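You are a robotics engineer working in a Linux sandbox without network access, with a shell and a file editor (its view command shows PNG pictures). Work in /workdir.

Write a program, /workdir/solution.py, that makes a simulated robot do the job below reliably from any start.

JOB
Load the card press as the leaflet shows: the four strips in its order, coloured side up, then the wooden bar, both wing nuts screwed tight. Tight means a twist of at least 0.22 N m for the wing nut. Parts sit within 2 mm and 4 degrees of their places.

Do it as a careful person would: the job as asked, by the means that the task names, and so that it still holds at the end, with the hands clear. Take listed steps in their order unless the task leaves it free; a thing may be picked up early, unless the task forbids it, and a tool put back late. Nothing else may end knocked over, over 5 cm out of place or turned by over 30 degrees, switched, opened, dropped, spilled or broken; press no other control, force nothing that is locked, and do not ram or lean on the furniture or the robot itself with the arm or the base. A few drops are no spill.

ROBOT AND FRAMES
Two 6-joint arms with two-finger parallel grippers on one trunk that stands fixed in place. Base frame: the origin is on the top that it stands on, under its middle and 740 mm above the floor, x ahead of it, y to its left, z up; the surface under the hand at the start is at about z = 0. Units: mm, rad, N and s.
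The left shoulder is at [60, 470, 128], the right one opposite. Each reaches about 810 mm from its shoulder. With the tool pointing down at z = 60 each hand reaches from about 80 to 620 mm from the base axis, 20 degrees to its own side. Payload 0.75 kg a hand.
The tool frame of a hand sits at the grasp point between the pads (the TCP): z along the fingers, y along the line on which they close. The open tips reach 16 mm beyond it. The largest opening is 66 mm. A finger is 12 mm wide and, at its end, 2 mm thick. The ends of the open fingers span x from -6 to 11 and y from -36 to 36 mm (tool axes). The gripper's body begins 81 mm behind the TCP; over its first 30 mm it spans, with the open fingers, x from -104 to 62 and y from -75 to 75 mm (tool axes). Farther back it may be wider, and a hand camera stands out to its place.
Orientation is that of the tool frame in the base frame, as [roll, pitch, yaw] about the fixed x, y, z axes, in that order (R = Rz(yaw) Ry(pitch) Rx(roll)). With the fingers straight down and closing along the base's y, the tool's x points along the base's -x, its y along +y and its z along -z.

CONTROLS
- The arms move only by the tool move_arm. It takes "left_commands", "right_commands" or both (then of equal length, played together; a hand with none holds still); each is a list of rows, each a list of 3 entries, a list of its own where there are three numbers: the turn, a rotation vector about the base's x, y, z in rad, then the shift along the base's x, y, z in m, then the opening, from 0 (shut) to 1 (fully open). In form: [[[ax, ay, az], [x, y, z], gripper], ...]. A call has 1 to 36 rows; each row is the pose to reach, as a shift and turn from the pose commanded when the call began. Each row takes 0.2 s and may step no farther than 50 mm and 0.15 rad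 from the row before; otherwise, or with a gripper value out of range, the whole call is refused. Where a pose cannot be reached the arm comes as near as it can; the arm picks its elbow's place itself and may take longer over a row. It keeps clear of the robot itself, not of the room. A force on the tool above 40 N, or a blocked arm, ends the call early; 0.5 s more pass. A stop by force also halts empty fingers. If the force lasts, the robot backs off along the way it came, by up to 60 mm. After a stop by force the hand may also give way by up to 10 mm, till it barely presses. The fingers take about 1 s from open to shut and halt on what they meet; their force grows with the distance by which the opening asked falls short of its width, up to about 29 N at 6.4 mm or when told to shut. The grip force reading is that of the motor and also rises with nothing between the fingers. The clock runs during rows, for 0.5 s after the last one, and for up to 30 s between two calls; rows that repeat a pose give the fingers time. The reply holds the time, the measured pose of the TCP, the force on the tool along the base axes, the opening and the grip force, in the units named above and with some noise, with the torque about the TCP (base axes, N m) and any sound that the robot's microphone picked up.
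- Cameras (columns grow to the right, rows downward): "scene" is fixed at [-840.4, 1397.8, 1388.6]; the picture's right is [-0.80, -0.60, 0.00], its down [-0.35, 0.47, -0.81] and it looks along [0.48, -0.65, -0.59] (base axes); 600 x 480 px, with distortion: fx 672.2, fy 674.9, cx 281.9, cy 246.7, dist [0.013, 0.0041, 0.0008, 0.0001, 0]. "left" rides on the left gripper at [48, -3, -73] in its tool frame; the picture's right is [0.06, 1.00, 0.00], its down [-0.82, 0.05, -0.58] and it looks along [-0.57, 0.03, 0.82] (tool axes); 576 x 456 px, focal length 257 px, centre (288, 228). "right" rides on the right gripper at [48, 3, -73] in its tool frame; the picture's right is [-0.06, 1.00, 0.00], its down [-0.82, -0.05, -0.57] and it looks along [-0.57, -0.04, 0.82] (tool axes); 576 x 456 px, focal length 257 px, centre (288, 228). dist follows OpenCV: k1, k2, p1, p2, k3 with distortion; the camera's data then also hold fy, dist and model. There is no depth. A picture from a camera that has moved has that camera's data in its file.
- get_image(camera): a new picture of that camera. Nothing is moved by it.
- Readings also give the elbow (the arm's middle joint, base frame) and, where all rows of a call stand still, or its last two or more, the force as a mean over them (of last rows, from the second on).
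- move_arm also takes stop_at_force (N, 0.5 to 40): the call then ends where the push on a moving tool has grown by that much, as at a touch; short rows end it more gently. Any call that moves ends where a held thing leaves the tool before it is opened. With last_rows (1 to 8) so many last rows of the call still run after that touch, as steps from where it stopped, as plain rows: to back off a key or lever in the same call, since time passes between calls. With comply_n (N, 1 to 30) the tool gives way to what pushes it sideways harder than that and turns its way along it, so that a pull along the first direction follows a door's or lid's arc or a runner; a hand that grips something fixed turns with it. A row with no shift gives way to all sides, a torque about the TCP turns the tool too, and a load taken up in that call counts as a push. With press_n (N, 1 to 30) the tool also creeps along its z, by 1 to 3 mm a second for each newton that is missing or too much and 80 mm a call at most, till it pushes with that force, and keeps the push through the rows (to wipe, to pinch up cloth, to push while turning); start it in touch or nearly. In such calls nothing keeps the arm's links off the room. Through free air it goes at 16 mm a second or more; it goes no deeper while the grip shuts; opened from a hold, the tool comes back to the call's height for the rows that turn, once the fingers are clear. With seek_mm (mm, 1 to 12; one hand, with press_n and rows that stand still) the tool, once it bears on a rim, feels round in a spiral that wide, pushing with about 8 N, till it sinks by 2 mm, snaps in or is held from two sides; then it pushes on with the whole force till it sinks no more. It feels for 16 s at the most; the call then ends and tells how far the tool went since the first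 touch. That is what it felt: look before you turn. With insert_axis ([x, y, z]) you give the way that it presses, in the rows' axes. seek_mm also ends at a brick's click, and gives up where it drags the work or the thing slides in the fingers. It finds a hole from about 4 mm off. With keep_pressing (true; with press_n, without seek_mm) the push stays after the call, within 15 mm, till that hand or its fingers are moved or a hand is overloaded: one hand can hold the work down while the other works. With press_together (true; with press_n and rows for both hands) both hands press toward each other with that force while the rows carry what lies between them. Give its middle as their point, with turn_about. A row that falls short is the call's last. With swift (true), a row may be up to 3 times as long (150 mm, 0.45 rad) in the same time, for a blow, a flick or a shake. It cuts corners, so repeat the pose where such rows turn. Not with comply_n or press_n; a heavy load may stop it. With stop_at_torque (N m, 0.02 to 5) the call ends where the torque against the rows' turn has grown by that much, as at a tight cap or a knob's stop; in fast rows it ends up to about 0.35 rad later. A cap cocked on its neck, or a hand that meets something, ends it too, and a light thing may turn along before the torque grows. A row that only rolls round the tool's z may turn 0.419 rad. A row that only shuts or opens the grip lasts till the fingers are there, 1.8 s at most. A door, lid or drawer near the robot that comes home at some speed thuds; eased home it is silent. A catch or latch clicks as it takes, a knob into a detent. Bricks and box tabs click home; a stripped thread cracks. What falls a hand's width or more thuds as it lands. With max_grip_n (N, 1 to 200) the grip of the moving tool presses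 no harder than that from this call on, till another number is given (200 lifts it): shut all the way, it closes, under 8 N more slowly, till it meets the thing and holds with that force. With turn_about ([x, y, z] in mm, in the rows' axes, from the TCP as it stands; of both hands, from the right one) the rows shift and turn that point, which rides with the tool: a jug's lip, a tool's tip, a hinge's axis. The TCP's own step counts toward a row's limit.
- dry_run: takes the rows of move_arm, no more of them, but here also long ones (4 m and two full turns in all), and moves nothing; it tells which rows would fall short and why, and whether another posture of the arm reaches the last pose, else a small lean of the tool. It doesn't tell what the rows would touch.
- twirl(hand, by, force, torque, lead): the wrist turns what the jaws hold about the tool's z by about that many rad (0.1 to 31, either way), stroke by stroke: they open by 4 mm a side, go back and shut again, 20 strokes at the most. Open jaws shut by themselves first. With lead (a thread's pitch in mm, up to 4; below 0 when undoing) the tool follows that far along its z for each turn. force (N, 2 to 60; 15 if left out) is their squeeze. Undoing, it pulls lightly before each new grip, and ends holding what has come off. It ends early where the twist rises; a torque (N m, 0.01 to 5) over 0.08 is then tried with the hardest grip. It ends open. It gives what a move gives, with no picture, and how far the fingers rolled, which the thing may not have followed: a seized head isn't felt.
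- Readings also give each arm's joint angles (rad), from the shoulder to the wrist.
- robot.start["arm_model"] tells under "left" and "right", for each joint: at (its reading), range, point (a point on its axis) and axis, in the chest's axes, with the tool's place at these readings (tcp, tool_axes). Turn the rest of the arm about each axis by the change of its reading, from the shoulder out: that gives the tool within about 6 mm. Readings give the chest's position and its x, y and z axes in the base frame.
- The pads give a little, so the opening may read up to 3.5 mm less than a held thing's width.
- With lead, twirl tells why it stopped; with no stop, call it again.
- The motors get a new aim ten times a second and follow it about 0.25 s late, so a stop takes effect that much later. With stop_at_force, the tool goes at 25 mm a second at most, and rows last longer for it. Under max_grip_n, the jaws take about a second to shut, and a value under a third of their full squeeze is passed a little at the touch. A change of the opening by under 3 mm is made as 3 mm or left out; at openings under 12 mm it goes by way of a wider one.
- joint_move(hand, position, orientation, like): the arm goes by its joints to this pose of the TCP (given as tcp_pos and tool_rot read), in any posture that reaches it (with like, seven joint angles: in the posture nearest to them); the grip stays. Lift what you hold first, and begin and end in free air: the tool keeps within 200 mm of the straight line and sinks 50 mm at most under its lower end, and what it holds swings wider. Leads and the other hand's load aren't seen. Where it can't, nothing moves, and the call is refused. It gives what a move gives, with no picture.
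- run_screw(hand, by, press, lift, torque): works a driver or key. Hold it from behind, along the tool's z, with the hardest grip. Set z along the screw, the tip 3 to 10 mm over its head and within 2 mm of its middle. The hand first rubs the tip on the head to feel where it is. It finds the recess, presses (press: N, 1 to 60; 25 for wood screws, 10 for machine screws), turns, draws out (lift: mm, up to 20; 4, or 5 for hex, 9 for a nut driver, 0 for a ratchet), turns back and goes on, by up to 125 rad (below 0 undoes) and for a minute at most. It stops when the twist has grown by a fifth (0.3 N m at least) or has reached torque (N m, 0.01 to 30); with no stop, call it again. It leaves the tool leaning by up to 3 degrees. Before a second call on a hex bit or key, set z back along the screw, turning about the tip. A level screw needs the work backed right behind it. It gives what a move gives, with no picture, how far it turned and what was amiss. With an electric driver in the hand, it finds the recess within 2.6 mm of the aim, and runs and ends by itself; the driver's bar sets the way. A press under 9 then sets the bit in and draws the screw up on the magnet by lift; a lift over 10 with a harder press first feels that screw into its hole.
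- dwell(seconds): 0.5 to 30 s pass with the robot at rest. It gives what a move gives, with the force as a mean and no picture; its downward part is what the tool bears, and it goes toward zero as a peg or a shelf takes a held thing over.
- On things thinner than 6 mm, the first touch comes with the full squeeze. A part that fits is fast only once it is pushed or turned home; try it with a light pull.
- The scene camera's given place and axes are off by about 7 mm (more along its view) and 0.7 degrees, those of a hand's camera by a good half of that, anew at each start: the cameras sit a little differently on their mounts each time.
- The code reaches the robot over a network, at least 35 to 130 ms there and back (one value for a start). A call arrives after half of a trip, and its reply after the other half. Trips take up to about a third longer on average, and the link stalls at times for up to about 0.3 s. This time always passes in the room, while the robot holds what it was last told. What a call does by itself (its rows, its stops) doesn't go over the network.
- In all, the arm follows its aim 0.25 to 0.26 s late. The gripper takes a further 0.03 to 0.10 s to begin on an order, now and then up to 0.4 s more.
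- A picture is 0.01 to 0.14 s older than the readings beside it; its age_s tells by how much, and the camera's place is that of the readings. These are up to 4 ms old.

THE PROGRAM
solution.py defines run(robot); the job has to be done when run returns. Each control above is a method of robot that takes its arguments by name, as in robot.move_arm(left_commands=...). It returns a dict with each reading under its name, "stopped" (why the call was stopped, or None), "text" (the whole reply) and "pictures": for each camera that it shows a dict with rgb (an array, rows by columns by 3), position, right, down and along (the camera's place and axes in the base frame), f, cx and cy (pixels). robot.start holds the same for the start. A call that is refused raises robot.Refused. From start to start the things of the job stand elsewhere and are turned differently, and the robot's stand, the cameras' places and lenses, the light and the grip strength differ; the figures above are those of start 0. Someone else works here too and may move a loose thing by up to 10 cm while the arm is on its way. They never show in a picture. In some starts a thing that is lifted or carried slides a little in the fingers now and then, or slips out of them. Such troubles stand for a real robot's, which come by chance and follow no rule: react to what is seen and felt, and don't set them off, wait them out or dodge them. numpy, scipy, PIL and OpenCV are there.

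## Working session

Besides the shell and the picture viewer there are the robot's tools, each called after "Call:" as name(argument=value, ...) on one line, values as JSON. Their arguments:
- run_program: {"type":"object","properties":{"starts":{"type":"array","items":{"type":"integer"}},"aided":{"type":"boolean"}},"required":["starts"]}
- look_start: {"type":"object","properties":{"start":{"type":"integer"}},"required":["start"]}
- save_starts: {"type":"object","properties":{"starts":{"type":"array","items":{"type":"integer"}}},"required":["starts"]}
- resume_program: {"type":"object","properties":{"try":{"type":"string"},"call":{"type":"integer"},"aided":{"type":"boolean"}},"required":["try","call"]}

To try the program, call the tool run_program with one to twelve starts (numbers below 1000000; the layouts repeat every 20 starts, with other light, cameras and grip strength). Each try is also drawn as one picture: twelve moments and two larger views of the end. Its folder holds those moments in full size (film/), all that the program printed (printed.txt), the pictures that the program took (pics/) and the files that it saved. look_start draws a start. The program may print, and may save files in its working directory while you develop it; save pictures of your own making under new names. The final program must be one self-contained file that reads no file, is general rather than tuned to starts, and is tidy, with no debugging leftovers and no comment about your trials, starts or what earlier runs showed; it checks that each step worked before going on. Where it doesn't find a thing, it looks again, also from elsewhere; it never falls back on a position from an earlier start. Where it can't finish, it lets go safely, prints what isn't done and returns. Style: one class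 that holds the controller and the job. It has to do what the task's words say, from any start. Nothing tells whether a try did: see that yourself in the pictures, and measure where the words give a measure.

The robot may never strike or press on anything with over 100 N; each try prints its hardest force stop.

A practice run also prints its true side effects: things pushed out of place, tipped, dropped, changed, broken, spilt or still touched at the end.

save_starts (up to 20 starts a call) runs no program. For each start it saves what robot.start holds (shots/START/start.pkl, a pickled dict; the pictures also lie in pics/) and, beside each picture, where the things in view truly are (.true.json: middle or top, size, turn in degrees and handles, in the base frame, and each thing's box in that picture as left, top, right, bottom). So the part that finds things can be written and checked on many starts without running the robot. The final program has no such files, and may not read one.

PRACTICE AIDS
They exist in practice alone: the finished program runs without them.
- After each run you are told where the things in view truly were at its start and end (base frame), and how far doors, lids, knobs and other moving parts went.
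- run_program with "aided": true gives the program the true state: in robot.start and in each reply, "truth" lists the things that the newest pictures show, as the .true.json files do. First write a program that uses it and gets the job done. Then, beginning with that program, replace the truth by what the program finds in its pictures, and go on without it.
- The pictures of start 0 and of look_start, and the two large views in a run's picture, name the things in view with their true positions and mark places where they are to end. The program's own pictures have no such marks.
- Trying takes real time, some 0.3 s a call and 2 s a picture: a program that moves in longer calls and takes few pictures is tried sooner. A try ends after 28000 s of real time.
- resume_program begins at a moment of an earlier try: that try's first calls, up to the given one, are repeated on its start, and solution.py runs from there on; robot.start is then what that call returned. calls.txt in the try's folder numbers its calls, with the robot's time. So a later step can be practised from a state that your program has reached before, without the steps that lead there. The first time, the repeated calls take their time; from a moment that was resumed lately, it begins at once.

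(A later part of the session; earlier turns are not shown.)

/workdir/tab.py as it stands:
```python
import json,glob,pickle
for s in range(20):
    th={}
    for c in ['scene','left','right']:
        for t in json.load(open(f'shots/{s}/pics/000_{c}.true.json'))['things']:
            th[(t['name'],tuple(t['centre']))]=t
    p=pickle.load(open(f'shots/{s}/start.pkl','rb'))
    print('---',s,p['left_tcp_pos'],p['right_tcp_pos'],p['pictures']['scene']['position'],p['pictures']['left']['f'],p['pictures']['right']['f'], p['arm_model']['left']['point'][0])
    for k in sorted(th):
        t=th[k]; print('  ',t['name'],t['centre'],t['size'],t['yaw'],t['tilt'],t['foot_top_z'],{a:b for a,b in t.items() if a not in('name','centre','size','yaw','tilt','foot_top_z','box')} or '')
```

View /workdir/v/m_scene_0.png

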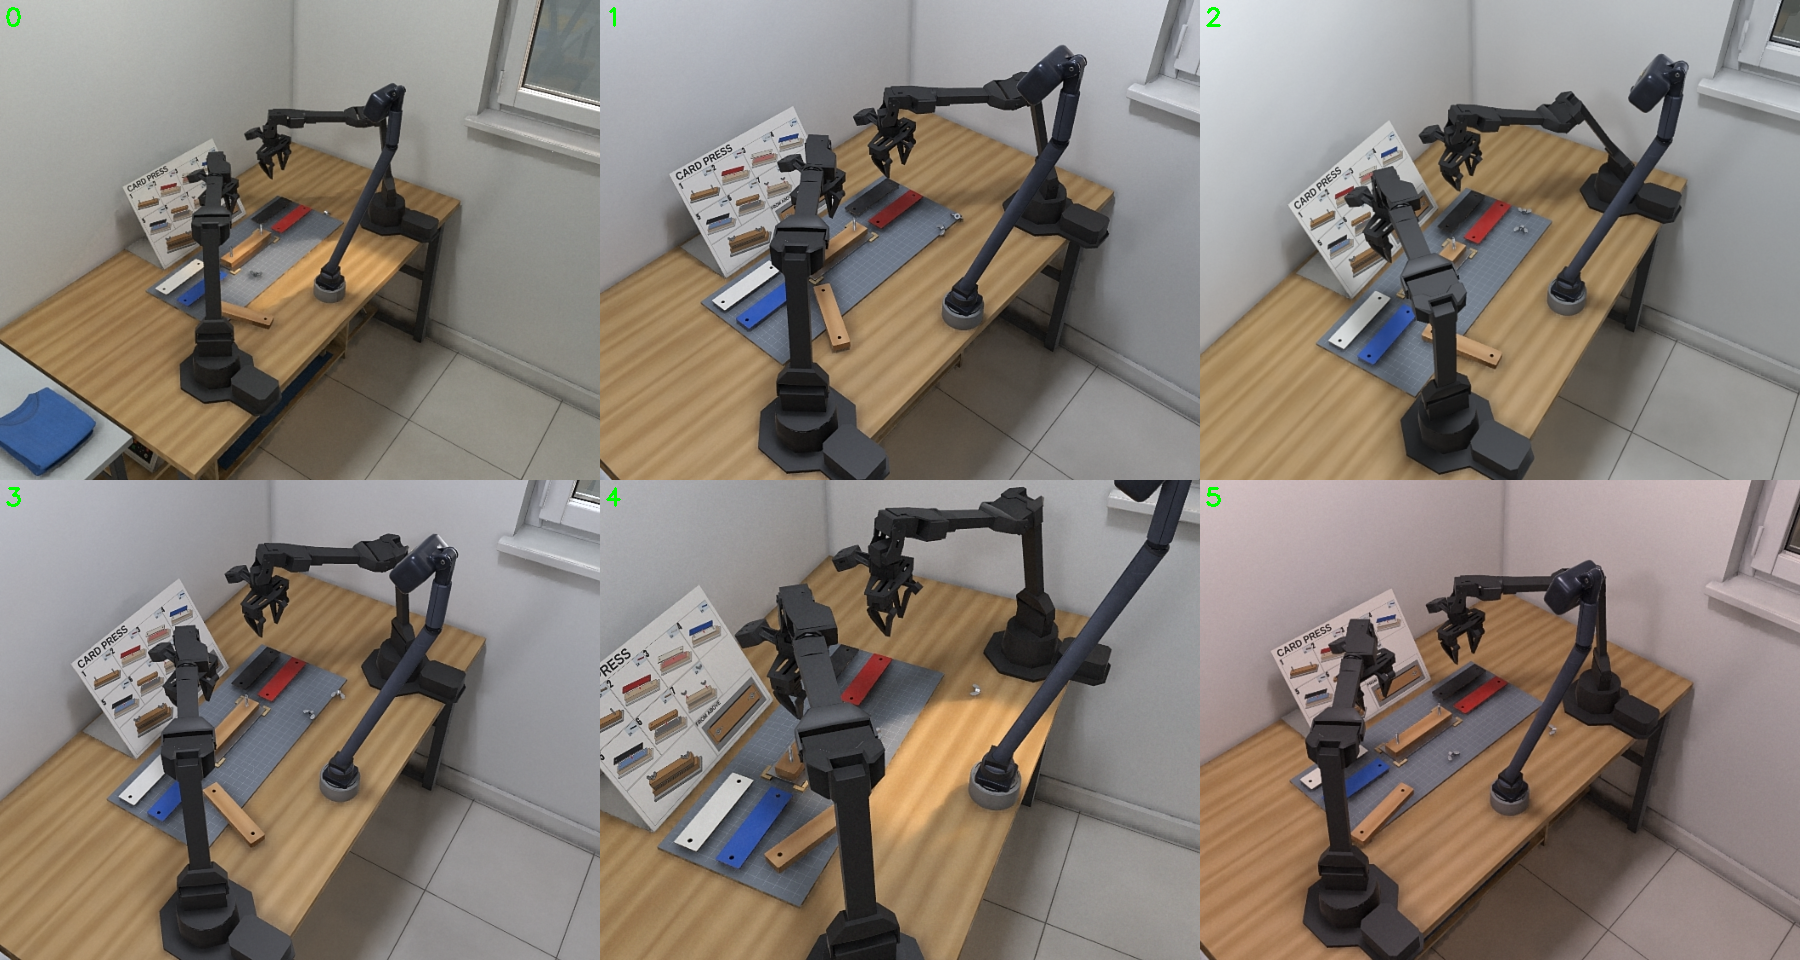

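View /workdir/v/m_scene_12.png

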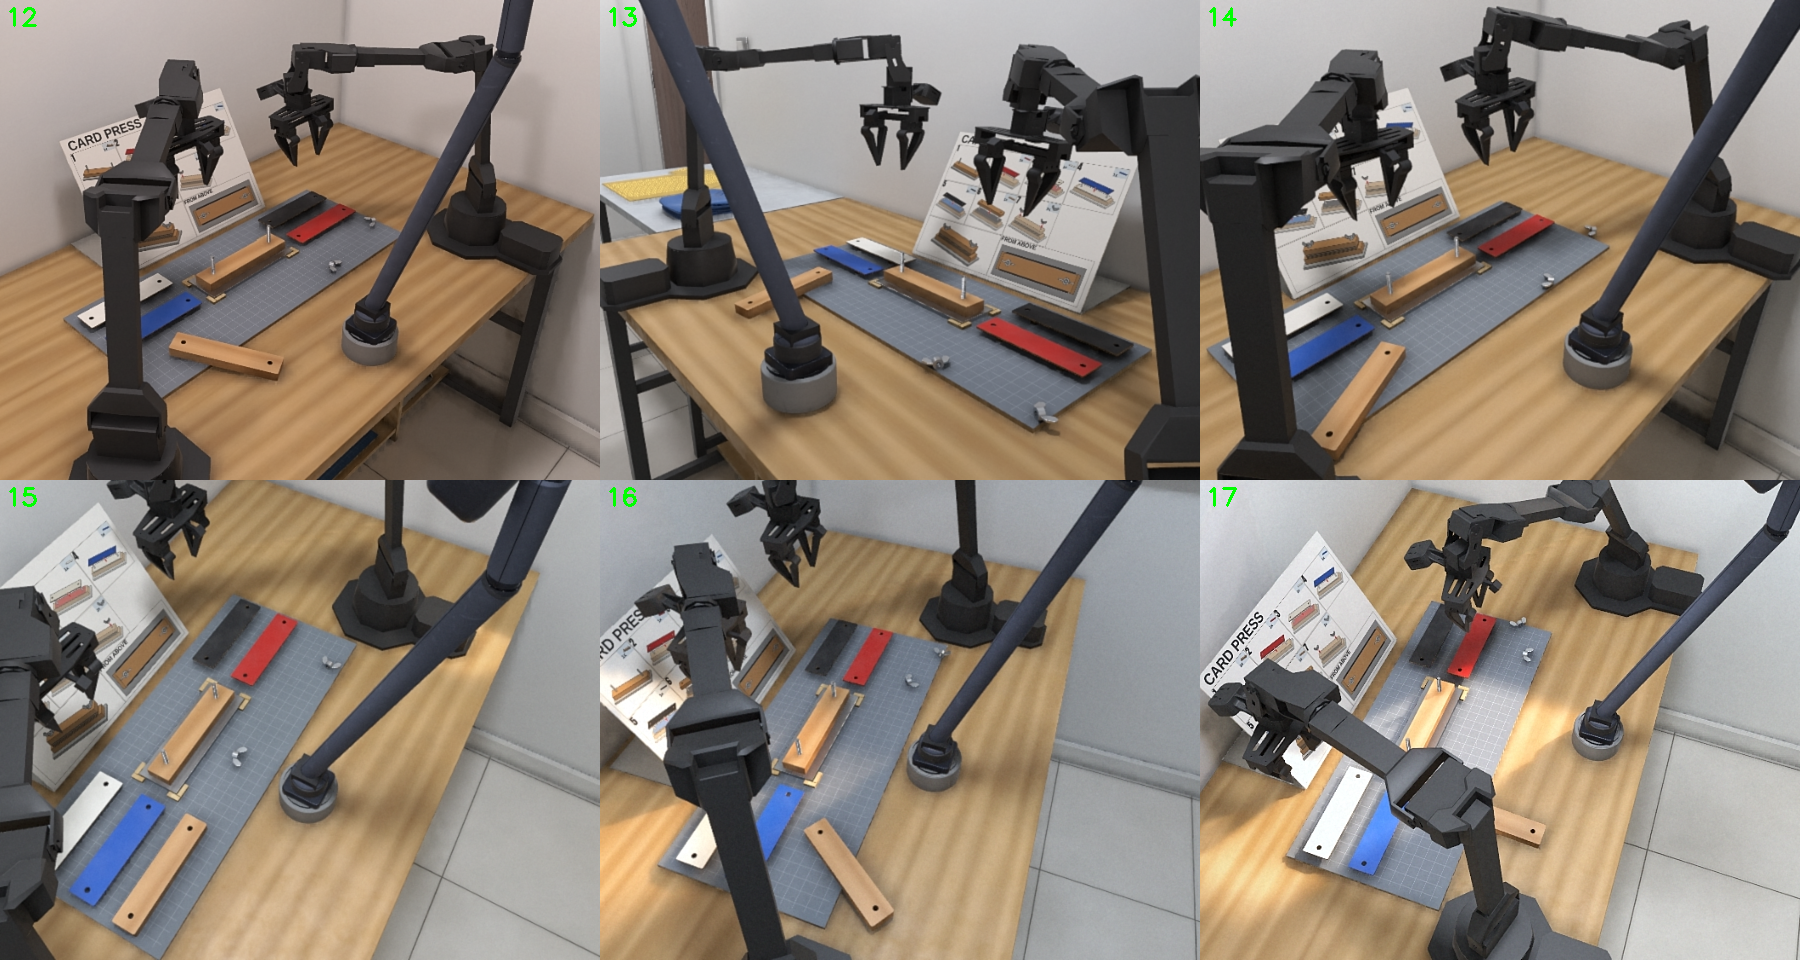

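View /workdir/v/m_left_0.png

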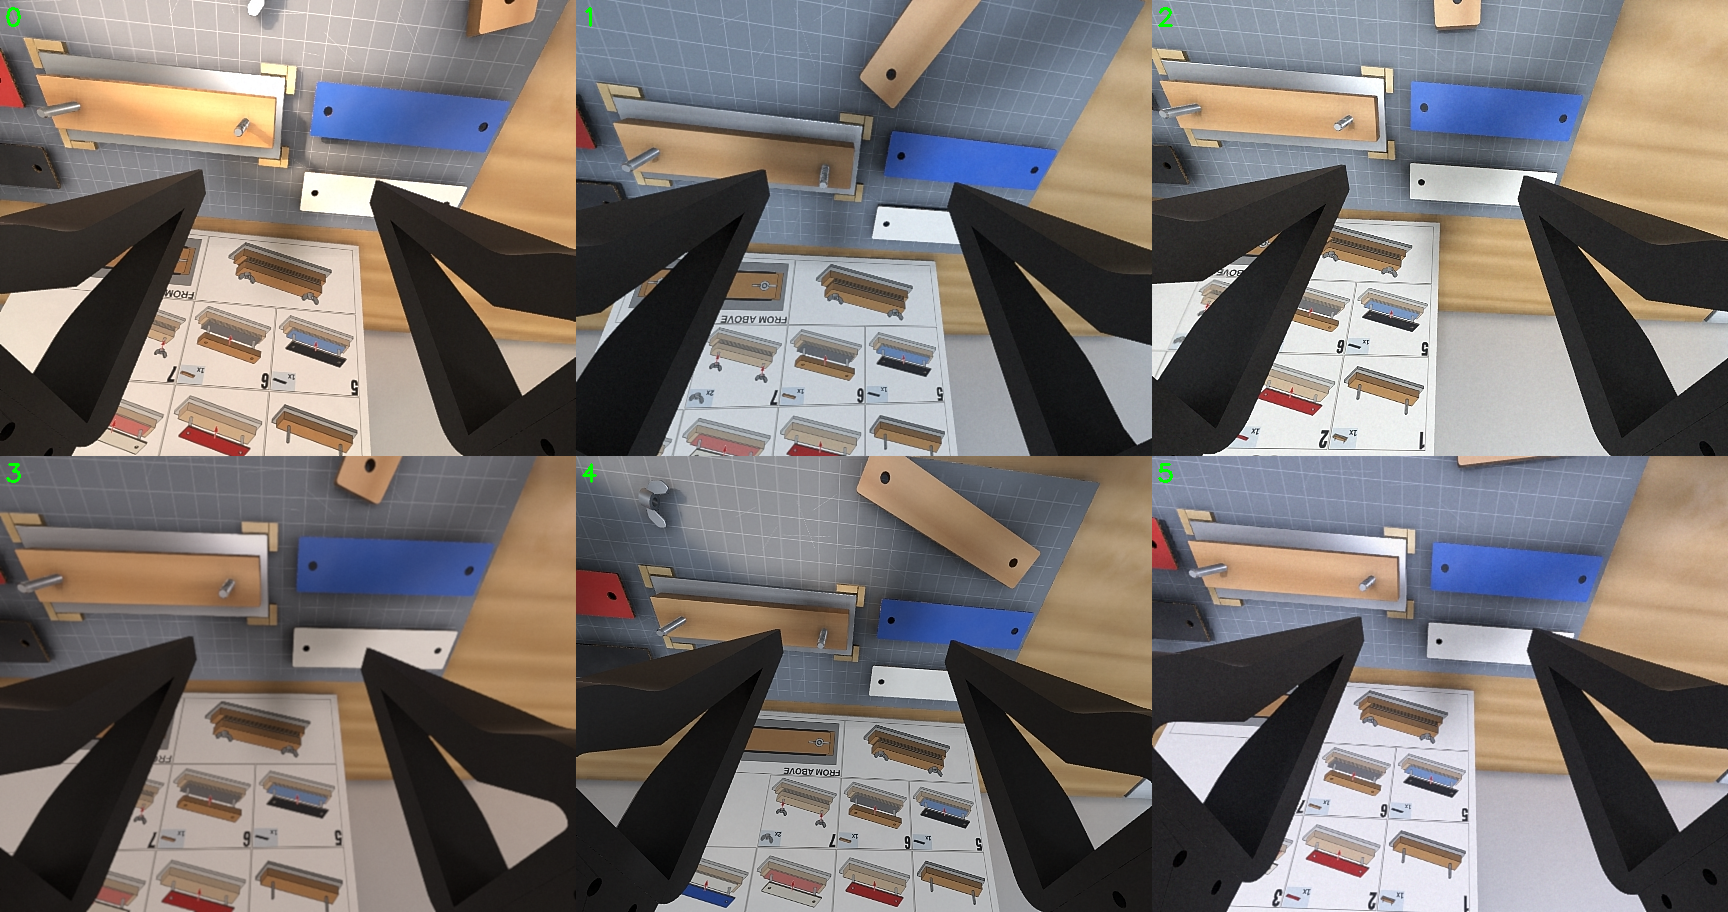

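```bash
cd /workdir; cat > mont2.py <<'E'
import pickle,cv2,numpy as np,json
ims=[]
for s in range(20):
    p=pickle.load(open(f'shots/{s}/start.pkl','rb'))
    im=p['pictures']['scene']['rgb'][:,:,::-1].copy()
    t=[t for t in json.load(open(f'shots/{s}/pics/000_scene.true.json'))['things'] if t['name']=='leaflet']
    if t:
        l,tp,r,b=t[0]['box']; c=im[max(tp,0):b,max(l,0):r]
        c=cv2.resize(c,(360,330),interpolation=cv2.INTER_CUBIC)
    else: c=np.zeros((330,360,3),np.uint8)
    cv2.putText(c,str(s),(5,25),0,0.8,(0,255,0),2)
    ims.append(c)
cv2.imwrite('v/leaf.png',np.vstack([np.hstack(ims[i:i+5]) for i in range(0,20,5)]))
ims=[]
for s in range(20):
  for cam in ['left','right']:
    p=pickle.load(open(f'shots/{s}/start.pkl','rb'))
    im=p['pictures'][cam]['rgb'][:,:,::-1].copy()
    for t in json.load(open(f'shots/{s}/pics/000_{cam}.true.json'))['things']:
        if t['name']=='wing nut':
            l,tp,r,b=t['box']; cx,cy=(l+r)//2,(tp+b)//2
            c=cv2.getRectSubPix(im,(80,80),(cx,cy)); c=cv2.resize(c,(320,320),interpolation=cv2.INTER_CUBIC)
            cv2.putText(c,f"{s} {cam} y{t['yaw']} t{t['tilt']}",(5,25),0,0.7,(0,255,0),2); ims.append(c)
print(len(ims))
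while len(ims)%5: ims.append(ims[0]*0)
cv2.imwrite('v/nuts.png',np.vstack([np.hstack(ims[i:i+5]) for i in range(0,len(ims),5)]))
E
python3 mont2.py
```

```text
Traceback (most recent call last):
  File "/workdir/mont2.py", line 21, in <module>
    l,tp,r,b=t['box']; cx,cy=(l+r)//2,(tp+b)//2
             ~^^^^^^^
KeyError: 'box'
```

View /workdir/v/leaf.png

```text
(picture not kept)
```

View /workdir/v/nuts.png

```text
The path /workdir/v/nuts.png does not exist. Please provide a valid path.
```

```bash
cd /workdir; sed -i "s/if t\['name'\]=='wing nut':/if t['name']=='wing nut' and 'box' in t:/" mont2.py; python3 mont2.py
```

```text
18
```

View /workdir/v/nuts.png

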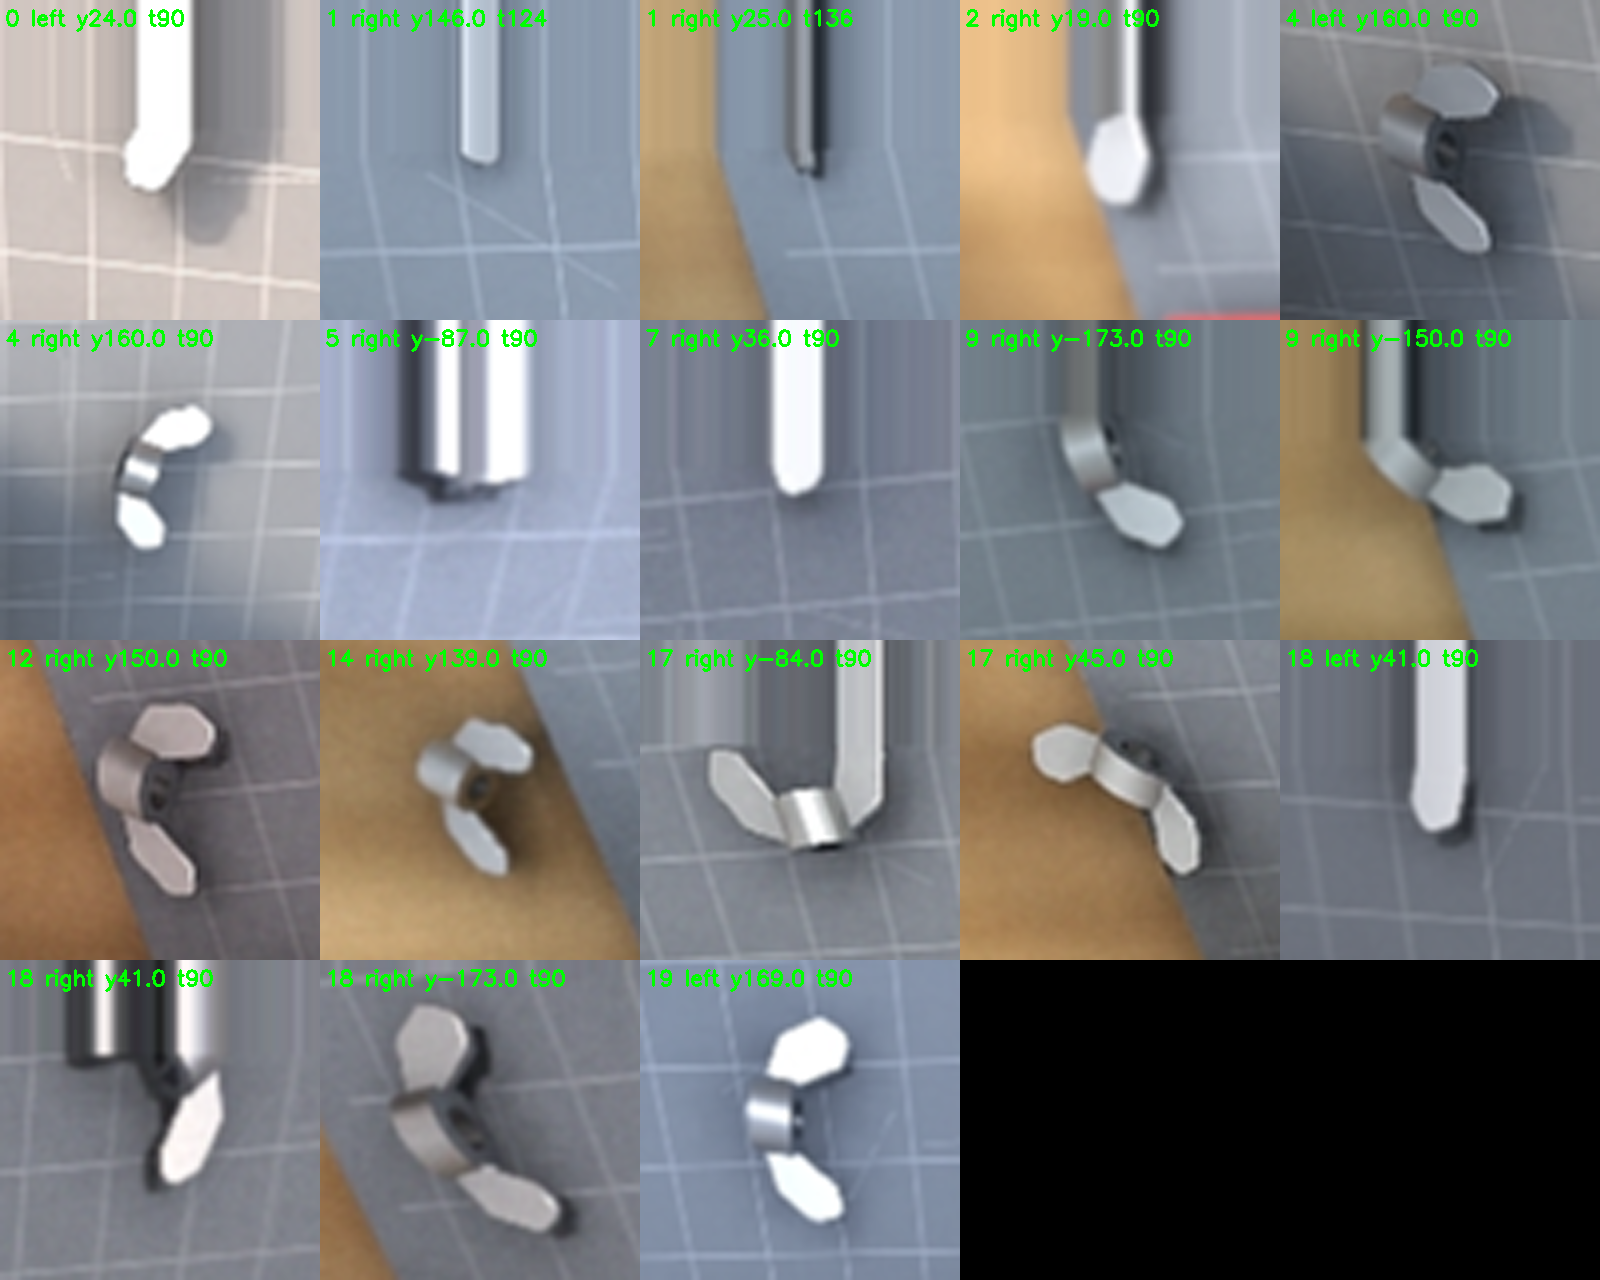

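```bash
cd /workdir; python3 -c "import torch" ; python3 -c "import numba"; python3 -c "import matplotlib; print('mpl')"; pip list 2>/dev/null | head -30; which gcc g++
cat > solution.py <<'E'
import numpy as np, pickle, time, os
from scipy.spatial.transform import Rotation as Rot

def down(yaw):
    c,s=np.cos(yaw),np.sin(yaw)
    return np.array([[c,-s,0],[s,c,0],[0,0,1]])@np.diag([-1.,1,-1])

class J:
    def __init__(s,r):
        s.r=r; s.last=r.start; s.log=[]; s.g={'left':1.,'right':1.}
    def pose(s,h):
        return np.array(s.last[h+'_tcp_pos']),Rot.from_euler('xyz',s.last[h+'_tool_rot']).as_matrix()
    def rec(s,tag,rep):
        s.last=rep
        s.log.append((tag,{k:v for k,v in rep.items() if k!='pictures'}))
    def move(s,h,p,R,g=None,hold=0,step=35,**kw):
        p0,R0=s.pose(h); d=np.array(p)-p0; w=Rot.from_matrix(R@R0.T).as_rotvec()
        n=int(max(1,np.ceil(np.linalg.norm(d)/step),np.ceil(np.linalg.norm(w)/0.14)))
        if g is not None: s.g[h]=g
        rows=[[list(w*k/n),list(d*k/n/1000),s.g[h]] for k in range(1,n+1)]
        rows+=[rows[-1]]*hold
        t=time.time()
        rep=s.r.move_arm(**{h+'_commands':rows},**kw); s.rec(('move',h,d,w),rep)
        p1,R1=s.pose(h)
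        print('move',h,n,'d',d.round(1),'err',(p1-p).round(1),np.degrees(Rot.from_matrix(R1@R.T).as_rotvec()).round(2),'F',rep[h+'_wrist_force'],rep['stopped'],'t',rep['time_s'],'real %.2f'%(time.time()-t),list(rep.get('pictures',{}).keys()))
    def pic(s,c):
        t=time.time()
        rep=s.r.get_image(camera=c); p=dict(rep['pictures'][c]); p['rgb']=np.array(p['rgb'])
        s.log.append((('pic',c),{**{k:v for k,v in rep.items() if k!='pictures'},'pic':p,'before':{k:v for k,v in s.last.items() if k!='pictures'}}))
        print('pic',c,'real %.2f'%(time.time()-t),list(rep.keys()) if len(s.log)<5 else '')
        return p

def run(robot):
    print(os.getcwd(),os.path.exists('/workdir/tab.py'))
    j=J(robot)
    T=robot.start['truth']
    P=np.array([t for t in T if t['name']=='card press'][0]['centre'])
    print(P,[m for m in dir(robot) if not m.startswith('_')])
    j.move('right',[250,-330,250],down(0))
    print(j.last['text'])
    j.move('left',[P[0],P[1],200],down(0)); j.move('left',[P[0],P[1],200],down(0)); j.pic('left')
    j.move('left',[P[0],P[1],130],down(0)); j.move('left',[P[0],P[1],130],down(0)); j.pic('left')
    j.move('left',[P[0]-80,P[1],130],down(0)); j.pic('left')
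    j.move('left',[P[0]-80,P[1]+70,90],down(0)); j.pic('left')
    j.move('left',[P[0],P[1]+30,140],down(-np.pi/2)); j.move('left',[P[0],P[1]+30,140],down(-np.pi/2)); j.pic('left')
    j.move('left',[P[0],P[1]+30,100],down(-np.pi/2)); j.pic('left')
    for d in ([1,0,0],[1,0,0],[1,0,0],[-1,0,0],[-1,0,0],[-1,0,0],[0,1,0],[0,1,0],[0,1,0],[0,-2,0],[0,-2,0],[0,-2,0],[0,0,2],[0,0,2],[0,0,2],[0,0,-2],[0,0,-2],[0,0,-2]):
        p,R=j.pose('left'); j.move('left',p+d,R)
    j.move('left',[P[0]-15,P[1]+265,120],down(-np.pi/2)); j.pic('left')
    j.move('left',[P[0]-15,P[1]+265,60],down(-np.pi/2)); j.pic('left')
    j.move('left',[P[0]-15,P[1]+265,60],down(-np.pi/2),g=0.75,hold=4); j.pic('left')
    j.move('left',[P[0]-15,P[1]+265,60],down(-np.pi/2),g=0.25,hold=4); j.pic('left')
    j.move('left',[P[0]-15,P[1]+265,60],down(-np.pi/2),g=0.,hold=4); j.pic('left')
    j.move('left',[P[0]-100,P[1]+240,100],down(0),g=1); j.pic('left')
    j.move('left',[P[0]-100,P[1]+240,50],down(0)@Rot.from_euler('y',-0.3).as_matrix(),g=1); j.pic('left')
    j.move('left',[P[0]-100,P[1]+240,200],down(0),g=1); j.pic('left')
    for t in j.last['truth']+T:
        if t['name']=='wing nut' and t['centre'][1]<-100:
            N=np.array(t['centre']); break
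    j.move('right',N+[0,0,120],down(0)); j.pic('right')
    j.move('right',N+[0,0,50],down(0)); j.pic('right')
    j.move('right',N+[0,0,50],down(np.pi/2)); j.pic('right')
    j.move('right',N+[0,0,50],down(np.pi)); j.pic('right')
    j.pic('scene')
    pickle.dump(j.log,open('log.pkl','wb'))
E
```

```text
Traceback (most recent call last):
  File "<string>", line 1, in <module>
    import torch
ModuleNotFoundError: No module named 'torch'
Traceback (most recent call last):
  File "<string>", line 1, in <module>
    import numba
ModuleNotFoundError: No module named 'numba'
Traceback (most recent call last):
  File "<string>", line 1, in <module>
    import matplotlib; print('mpl')
    ^^^^^^^^^^^^^^^^^
ModuleNotFoundError: No module named 'matplotlib'
which: no gcc in (/usr/local/sbin:/usr/local/bin:/usr/sbin:/usr/bin:/sbin:/bin)
which: no g++ in (/usr/local/sbin:/usr/local/bin:/usr/sbin:/usr/bin:/sbin:/bin)
```

Call:
run_program(starts=[12], aided=true)

```text
start 12: the program ran to its end; ended at 54 s after 59 calls; force stops 0; side effects: none; picture: runs/003_start12/film.png
truly, at the start (base frame, mm): card strip middle [324.0, -245.0, 20.0], turned -90.0 degrees; card strip middle [414.0, 235.0, 20.0], turned -90.0 degrees; card strip middle [324.0, 235.0, 20.0], turned -90.0 degrees; card strip middle [414.0, -245.0, 20.0], turned -90.0 degrees; press bar middle [158.0, 207.0, 16.0], turned 29.0 degrees; wing nut middle [196.0, -138.0, 16.0], turned -71.0 degrees; wing nut middle [249.0, -331.0, 16.0], turned 150.0 degrees; card press middle [339.0, -5.0, 43.0], turned -90.0 degrees; press board middle [319.0, -5.0, 9.0], turned -90.0 degrees; leaflet middle [589.0, -17.0, 133.0], turned -91.0 degrees
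truly, at the end (base frame, mm): card strip middle [324.0, -245.0, 20.0], turned -90.0 degrees; card strip middle [414.0, 235.0, 20.0], turned -90.0 degrees; card strip middle [324.0, 235.0, 20.0], turned -90.0 degrees; card strip middle [414.0, -245.0, 20.0], turned -90.0 degrees; press bar middle [158.0, 207.0, 16.0], turned 29.0 degrees; wing nut middle [251.0, -216.0, 14.0], turned -66.0 degrees; press board middle [319.0, -5.0, 9.0], turned -90.0 degrees; card press middle [339.0, -5.0, 43.0], turned -90.0 degrees; leaflet middle [589.0, -17.0, 133.0], turned -91.0 degrees
7 -0.12] F [-1.3, 2.1, -1.1] None t 23.3 real 0.40 []
move left 1 d [ 0. -2.  0.] err [ 0.5 -0.4  5. ] [-0.46 -0.34 -0.06] F [-2.3, 3.5, -1.0] None t 24.1 real 0.58 []
move left 1 d [0. 0. 2.] err [-0.8  0.2 -1.8] [0.23 0.11 0.  ] F [-2.2, 2.9, -1.0] None t 24.9 real 0.38 []
move left 1 d [0. 0. 2.] err [-0.2  0.  -0.4] [0. 0. 0.] F [-1.8, 2.5, -0.6] None t 25.7 real 0.40 []
move left 1 d [0. 0. 2.] err [ 0.2 -0.1 -0.5] [0.06 0.11 0.  ] F [-1.0, 2.2, 0.2] None t 26.5 real 0.40 []
move left 1 d [ 0.  0. -2.] err [ 0.1 -0.3  2.2] [-0.06 -0.11 -0.  ] F [-0.8, 1.5, 0.5] None t 27.3 real 0.39 []
move left 1 d [ 0.  0. -2.] err [ 0.6 -1.3  1.7] [-0.4  -0.18 -0.06] F [0.6, -1.7, 1.3] None t 28.1 real 0.39 []
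move left 1 d [ 0.  0. -2.] err [ 0.3 -0.7  1.8] [-0.23 -0.11  0.  ] F [1.0, -1.6, 1.1] None t 29.0 real 0.42 []
move left 7 d [-14.2 237.9  16.3] err [-2.4 -2.3 -1.2] [0.11 0.21 0.07] F [1.9, -1.5, 0.9] None t 31.0 real 1.24 []
pic left real 0.45 
move left 2 d [  2.4   2.3 -58.8] err [-0.8 -0.4  7. ] [-0.63 -0.49  0.01] F [0.5, -0.1, 0.6] None t 32.1 real 0.55 []
pic left real 0.43 
move left 1 d [ 0.8  0.4 -7. ] err [-0.5  0.2 -0.8] [-0.29 -0.21 -0.1 ] F [-0.2, -1.1, 0.9] None t 33.8 real 0.80 []
pic left real 0.44 
move left 1 d [ 0.5 -0.2  0.8] err [-2.2  1.9 -2.5] [ 0.29  0.49 -0.16] F [-0.6, 0.7, 0.0] None t 35.6 real 0.82 []
pic left real 0.58 
move left 1 d [ 2.2 -1.9  2.5] err [-0.2  1.2 -0.9] [0.4  0.32 0.01] F [-1.9, 0.6, -0.2] None t 37.3 real 0.75 []
pic left real 0.39 
move left 12 d [-84.8 -26.2  40.9] err [ 4.6  0.5 -0.1] [2.33 0.24 0.32] F [1.7, -1.4, -1.2] None t 40.7 real 1.55 []
pic left real 0.53 
move left 3 d [ -4.6  -0.5 -49.9] err [ 0.2 -1.2  4.8] [-0.58 -0.23 -0.2 ] F [0.8, -0.8, 0.5] None t 42.1 real 0.62 []
pic left real 0.39 
move left 5 d [ -0.2   1.2 145.2] err [-2.8  0.  -3.7] [ 0.38 -0.17 -0.09] F [-1.9, 1.6, -0.9] None t 43.8 real 0.74 []
pic left real 0.37 
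move right 7 d [ -54.1  190.8 -116.1] err [-2.8 -7.  -2.1] [-0.49 -0.11  0.03] F [-1.2, -2.9, -0.2] None t 46.0 real 0.91 []
pic right real 0.56 
move right 2 d [  2.8   7.  -67.9] err [3.3 6.  7.7] [ 0.72 -0.46 -0.09] F [0.5, 0.0, 1.1] None t 47.2 real 0.54 []
pic right real 0.43 
move right 12 d [-3.3 -6.  -7.7] err [-0.7 -0.4 -1.8] [-0.23  0.49 -0.53] F [0.6, 0.1, 0.9] None t 50.3 real 1.86 []
pic right real 0.39 
move right 12 d [0.7 0.4 1.8] err [-1.2 -1.3 -2.9] [-0.61  0.69  0.18] F [0.3, 0.8, 1.2] None t 53.5 real 1.37 []
pic right real 0.59 
pic scene real 0.44
```

```bash
cd /workdir; ls runs/003_start12 runs/003_start12/pics; head -70 runs/003_start12/printed.txt | cut -c1-220; head -8 runs/003_start12/calls.txt | cut -c1-200
```

```text
runs/003_start12:
calls.txt
film
film.png
log.pkl
pics
printed.txt
solution.py

runs/003_start12/pics:
000_left.json
000_left.png
000_right.json
000_right.png
000_scene.json
000_scene.png
004_left.json
004_left.png
008_left.json
008_left.png
010_left.json
010_left.png
012_left.json
012_left.png
016_left.json
016_left.png
018_left.json
018_left.png
041_left.json
041_left.png
043_left.json
043_left.png
045_left.json
045_left.png
048_left.json
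048_left.png
050_left.json
050_left.png
053_left.json
053_left.png
055_left.json
055_left.png
057_left.json
057_left.png
060_right.json
060_right.png
062_right.json
062_right.png
064_right.json
064_right.png
067_right.json
067_right.png
068_scene.json
068_scene.png
/workdir/runs/003_start12 True
[339.  -5.  43.] ['Refused', 'start']
move right 6 d [ -62.8 -167.4   26. ] err [2.4 3.  3. ] [ 0.38 -0.4   0.02] F [2.0, 1.3, 1.0] None t 1.8 real 0.99 []
time_s: 1.8
left_tcp_pos: [328.3, 130.8, 266.5]
left_tool_rot: [3.126, -0.012, 3.137]
left_wrist_force: [1.8, -1.3, 1.3]
left_ft_torque: [0.02, 0.02, -0.03]
left_opening: 66.1
left_gripper_force: 0.0
left_joint angles: [0.901, 0.297, 0.0, 1.044, 0.002, 1.822, 0.895]
left_elbow: [150.1, 357.2, 398.0]
right_tcp_pos: [252.4, -327.0, 253.0]
right_tool_rot: [3.135, 0.007, 3.142]
right_wrist_force: [2.0, 1.3, 1.0]
right_ft_torque: [0.04, -0.06, -0.04]
right_opening: 66.1
right_gripper_force: 0.0
right_joint angles: [0.637, -0.398, 0.0, 1.885, 0.003, 1.646, 0.637]
right_elbow: [11.1, -506.0, 427.9]
right joints allow a turn about the tool's z of: [2.269, -3.665]
chest position: [0.1, 0.0, 127.8]
chest axes: [[1.0, 0.0, 0.0], [0.0, 1.0, 0.0], [0.0, 0.0, 1.0]]
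move left 5 d [  10.7 -135.8  -66.5] err [-1.4 12.5  1.8] [0.32 0.11 0.03] F [-0.6, 1.7, -0.3] None t 3.5 real 0.87 []
move left 1 d [  1.4 -12.5  -1.8] err [-1.2 11.8  1. ] [0.21 0.11 0.09] F [0.2, 2.1, -0.2] None t 4.3 real 0.44 []
pic left real 0.44 ['stopped', 'text', 'taken', 'truth', 'pictures']
move left 3 d [  1.2 -11.8 -71. ] err [  0.3   1.2 -10.8] [ 1.01  0.63 -0.03] F [3.7, -5.9, 0.6] None t 5.7 real 0.67 []
move left 1 d [-0.3 -1.2 10.8] err [-1.   0.5 -5.4] [0.49 0.11 0.03] F [-0.2, -0.6, -1.4] None t 6.5 real 0.68 []
pic left real 0.40 
move left 3 d [-79.   -0.5   5.4] err [-0.5 -3.9  6.3] [-0.49 -0.63 -0.38] F [1.6, -5.3, 0.7] None t 7.8 real 0.65 []
pic left real 0.36 
move left 3 d [  0.5  73.9 -46.3] err [-1.6  0.7  5.5] [-0.49 -0.23  0.32] F [1.5, -3.5, 0.0] None t 9.1 real 0.61 []
pic left real 0.35 
move left 12 d [ 81.6 -40.7  44.5] err [-2.3  0.9  4.7] [0.28 2.5  0.08] F [-2.7, 4.2, -1.3] None t 12.2 real 1.46 []
move left 1 d [ 2.3 -0.9 -4.7] err [ 5.5  0.4 -2.7] [0.29 0.21 0.13] F [1.9, -2.0, 0.4] None t 13.1 real 0.58 []
pic left real 0.35 
move left 2 d [ -5.5  -0.4 -37.3] err [ 0.2  1.2 -4.3] [ 0.57  0.32 -0.1 ] F [2.8, -4.4, -0.1] None t 14.2 real 0.53 []
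pic left real 0.34 
move left 1 d [1. 0. 0.] err [-1.  -0.1 -0.4] [-0.06  0.   -0.  ] F [2.1, -2.8, -0.3] None t 15.1 real 0.43 []
move left 1 d [1. 0. 0.] err [-1.  -0.1  0.2] [0. 0. 0.] F [0.0, -1.7, -0.5] None t 16.0 real 0.45 []
move left 1 d [1. 0. 0.] err [-1.1  0.   0.1] [0. 0. 0.] F [-1.0, 1.1, -0.8] None t 16.8 real 0.45 []
move left 1 d [-1.  0.  0.] err [ 1.  -0.1  0.1] [0. 0. 0.] F [1.2, -2.8, -0.2] None t 17.6 real 0.42 []
move left 1 d [-1.  0.  0.] err [1.  0.  0.1] [0. 0. 0.] F [0.1, -0.9, -1.3] None t 18.4 real 0.54 []
move left 1 d [-1.  0.  0.] err [ 0.8  0.8 -2.1] [0. 0. 0.] F [2.5, -4.8, 0.5] None t 19.2 real 0.39 []
move left 1 d [0. 1. 0.] err [-0.6 -0.3 -1.1] [0.17 0.06 0.  ] F [3.7, -4.6, 0.5] None t 20.0 real 0.40 []
move left 1 d [0. 1. 0.] err [-0.2 -0.9  0.1] [0. 0. 0.] F [3.3, -4.4, -0.2] None t 20.8 real 0.39 []
move left 1 d [0. 1. 0.] err [-0.8  0.1 -0.9] [0. 0. 0.] F [3.0, -4.1, 0.6] None t 21.6 real 0.40 []
move left 1 d [ 0. -2.  0.] err [-0.4  2.3  0.2] [0.11 0.11 0.  ] F [0.1, -0.3, -1.6] None t 22.4 real 0.41 []
move left 1 d [ 0. -2.  0.] err [ 0.6 -0.2  3.7] [-0.34 -0.17 -0.12] F [-1.3, 2.1, -1.1] None t 23.3 real 0.40 []
move left 1 d [ 0. -2.  0.] err [ 0.5 -0.4  5. ] [-0.46 -0.34 -0.06] F [-2.3, 3.5, -1.0] None t 24.1 real 0.58 []
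move left 1 d [0. 0. 2.] err [-0.8  0.2 -1.8] [0.23 0.11 0.  ] F [-2.2, 2.9, -1.0] None t 24.9 real 0.38 []
move left 1 d [0. 0. 2.] err [-0.2  0.  -0.4] [0. 0. 0.] F [-1.8, 2.5, -0.6] None t 25.7 real 0.40 []
move left 1 d [0. 0. 2.] err [ 0.2 -0.1 -0.5] [0.06 0.11 0.  ] F [-1.0, 2.2, 0.2] None t 26.5 real 0.40 []
move left 1 d [ 0.  0. -2.] err [ 0.1 -0.3  2.2] [-0.06 -0.11 -0.  ] F [-0.8, 1.5, 0.5] None t 27.3 real 0.39 []
move left 1 d [ 0.  0. -2.] err [ 0.6 -1.3  1.7] [-0.4  -0.18 -0.06] F [0.6, -1.7, 1.3] None t 28.1 real 0.39 []
move left 1 d [ 0.  0. -2.] err [ 0.3 -0.7  1.8] [-0.23 -0.11  0.  ] F [1.0, -1.6, 1.1] None t 29.0 real 0.42 []
move left 7 d [-14.2 237.9  16.3] err [-2.4 -2.3 -1.2] [0.11 0.21 0.07] F [1.9, -1.5, 0.9] None t 31.0 real 1.24 []
pic left real 0.45 
move left 2 d [  2.4   2.3 -58.8] err [-0.8 -0.4  7. ] [-0.63 -0.49  0.01] F [0.5, -0.1, 0.6] None t 32.1 real 0.55 []
pic left real 0.43 
move left 1 d [ 0.8  0.4 -7. ] err [-0.5  0.2 -0.8] [-0.29 -0.21 -0.1 ] F [-0.2, -1.1, 0.9] None t 33.8 real 0.80 []
pic left real 0.44 
move left 1 d [ 0.5 -0.2  0.8] err [-2.2  1.9 -2.5] [ 0.29  0.49 -0.16] F [-0.6, 0.7, 0.0] None t 35.6 real 0.82 []
pic left real 0.58 
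move left 1 d [ 2.2 -1.9  2.5] err [-0.2  1.2 -0.9] [0.4  0.32 0.01] F [-1.9, 0.6, -0.2] None t 37.3 real 0.75 []
pic left real 0.39 
move left 12 d [-84.8 -26.2  40.9] err [ 4.6  0.5 -0.1] [2.33 0.24 0.32] F [1.7, -1.4, -1.2] None t 40.7 real 1.55 []
pic left real 0.53 
move left 3 d [ -4.6  -0.5 -49.9] err [ 0.2 -1.2  4.8] [-0.58 -0.23 -0.2 ] F [0.8, -0.8, 0.5] None t 42.1 real 0.62 []
pic left real 0.39 
1 1.8 s move_arm
2 3.5 s move_arm
3 4.3 s move_arm
4 4.4 s get_image
5 5.7 s move_arm
6 6.5 s move_arm
7 6.6 s get_image
8 7.8 s move_arm
```

View /workdir/runs/003_start12/film.png

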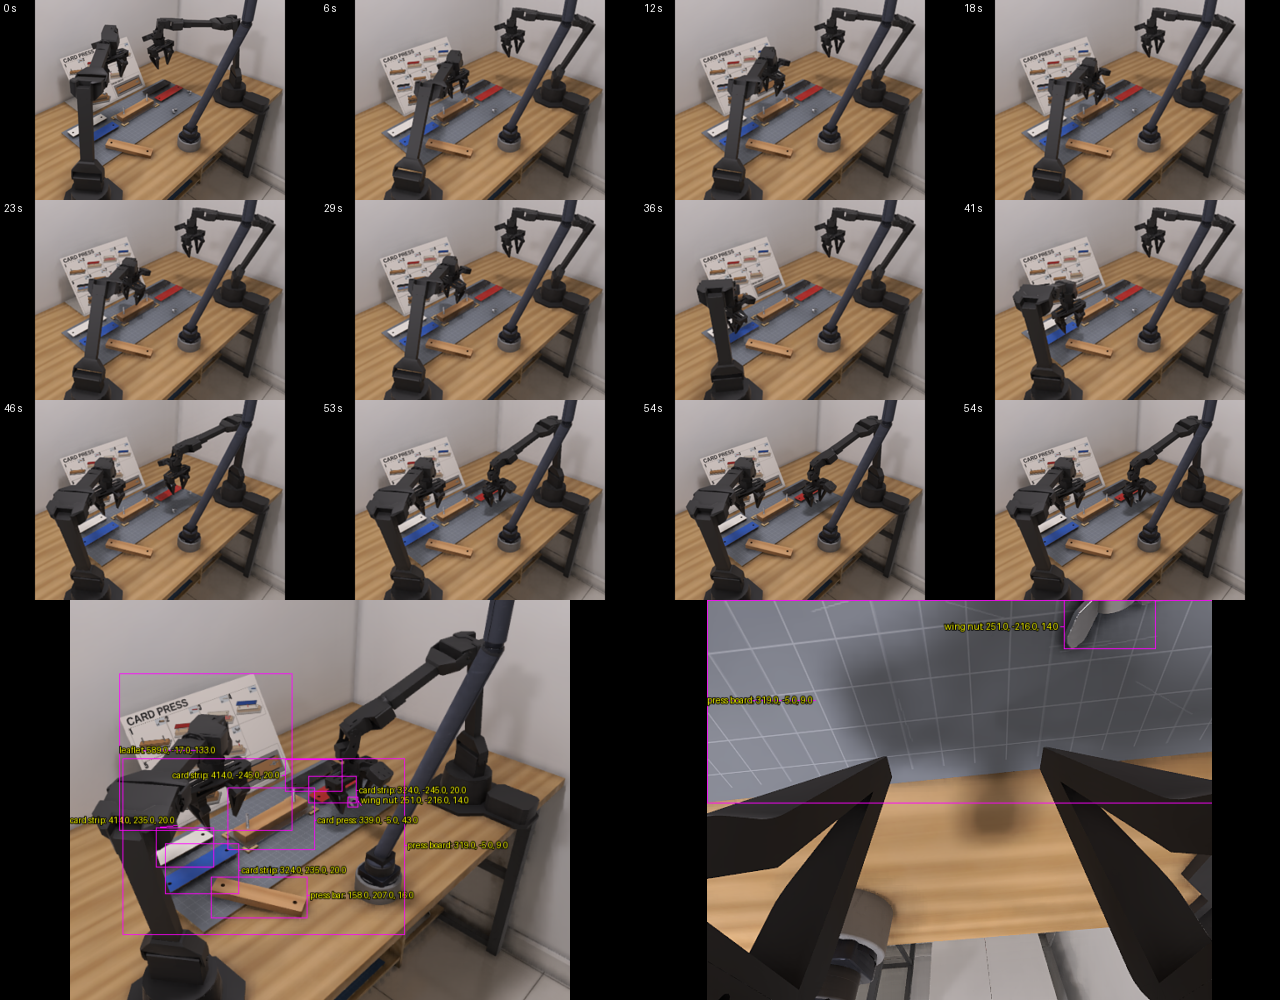

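```bash
cd /workdir; cat > mont3.py <<'E'
import sys,cv2,numpy as np,glob,os
# usage: mont3.py out cols scale files...
out,cols,sc=sys.argv[1],int(sys.argv[2]),float(sys.argv[3])
ims=[]
for f in sys.argv[4:]:
    im=cv2.imread(f); im=cv2.resize(im,(int(576*sc),int(456*sc)),interpolation=cv2.INTER_CUBIC if sc>1 else cv2.INTER_AREA)
    cv2.putText(im,os.path.basename(f)[:-4],(5,20),0,0.6,(0,255,0),2); ims.append(im)
while len(ims)%cols: ims.append(ims[0]*0)
cv2.imwrite(out,np.vstack([np.hstack(ims[i:i+cols]) for i in range(0,len(ims),cols)]))
E
cd runs/003_start12/pics; python3 ../../../mont3.py ../../../v/a.png 3 1 004_left.png 008_left.png 010_left.png 012_left.png 016_left.png 018_left.png 041_left.png 043_left.png 045_left.png;  python3 ../../../mont3.py ../../../v/b.png 3 1 048_left.png 050_left.png 053_left.png 055_left.png 057_left.png 060_right.png 062_right.png 064_right.png 067_right.png
```

```text
(no output)
```

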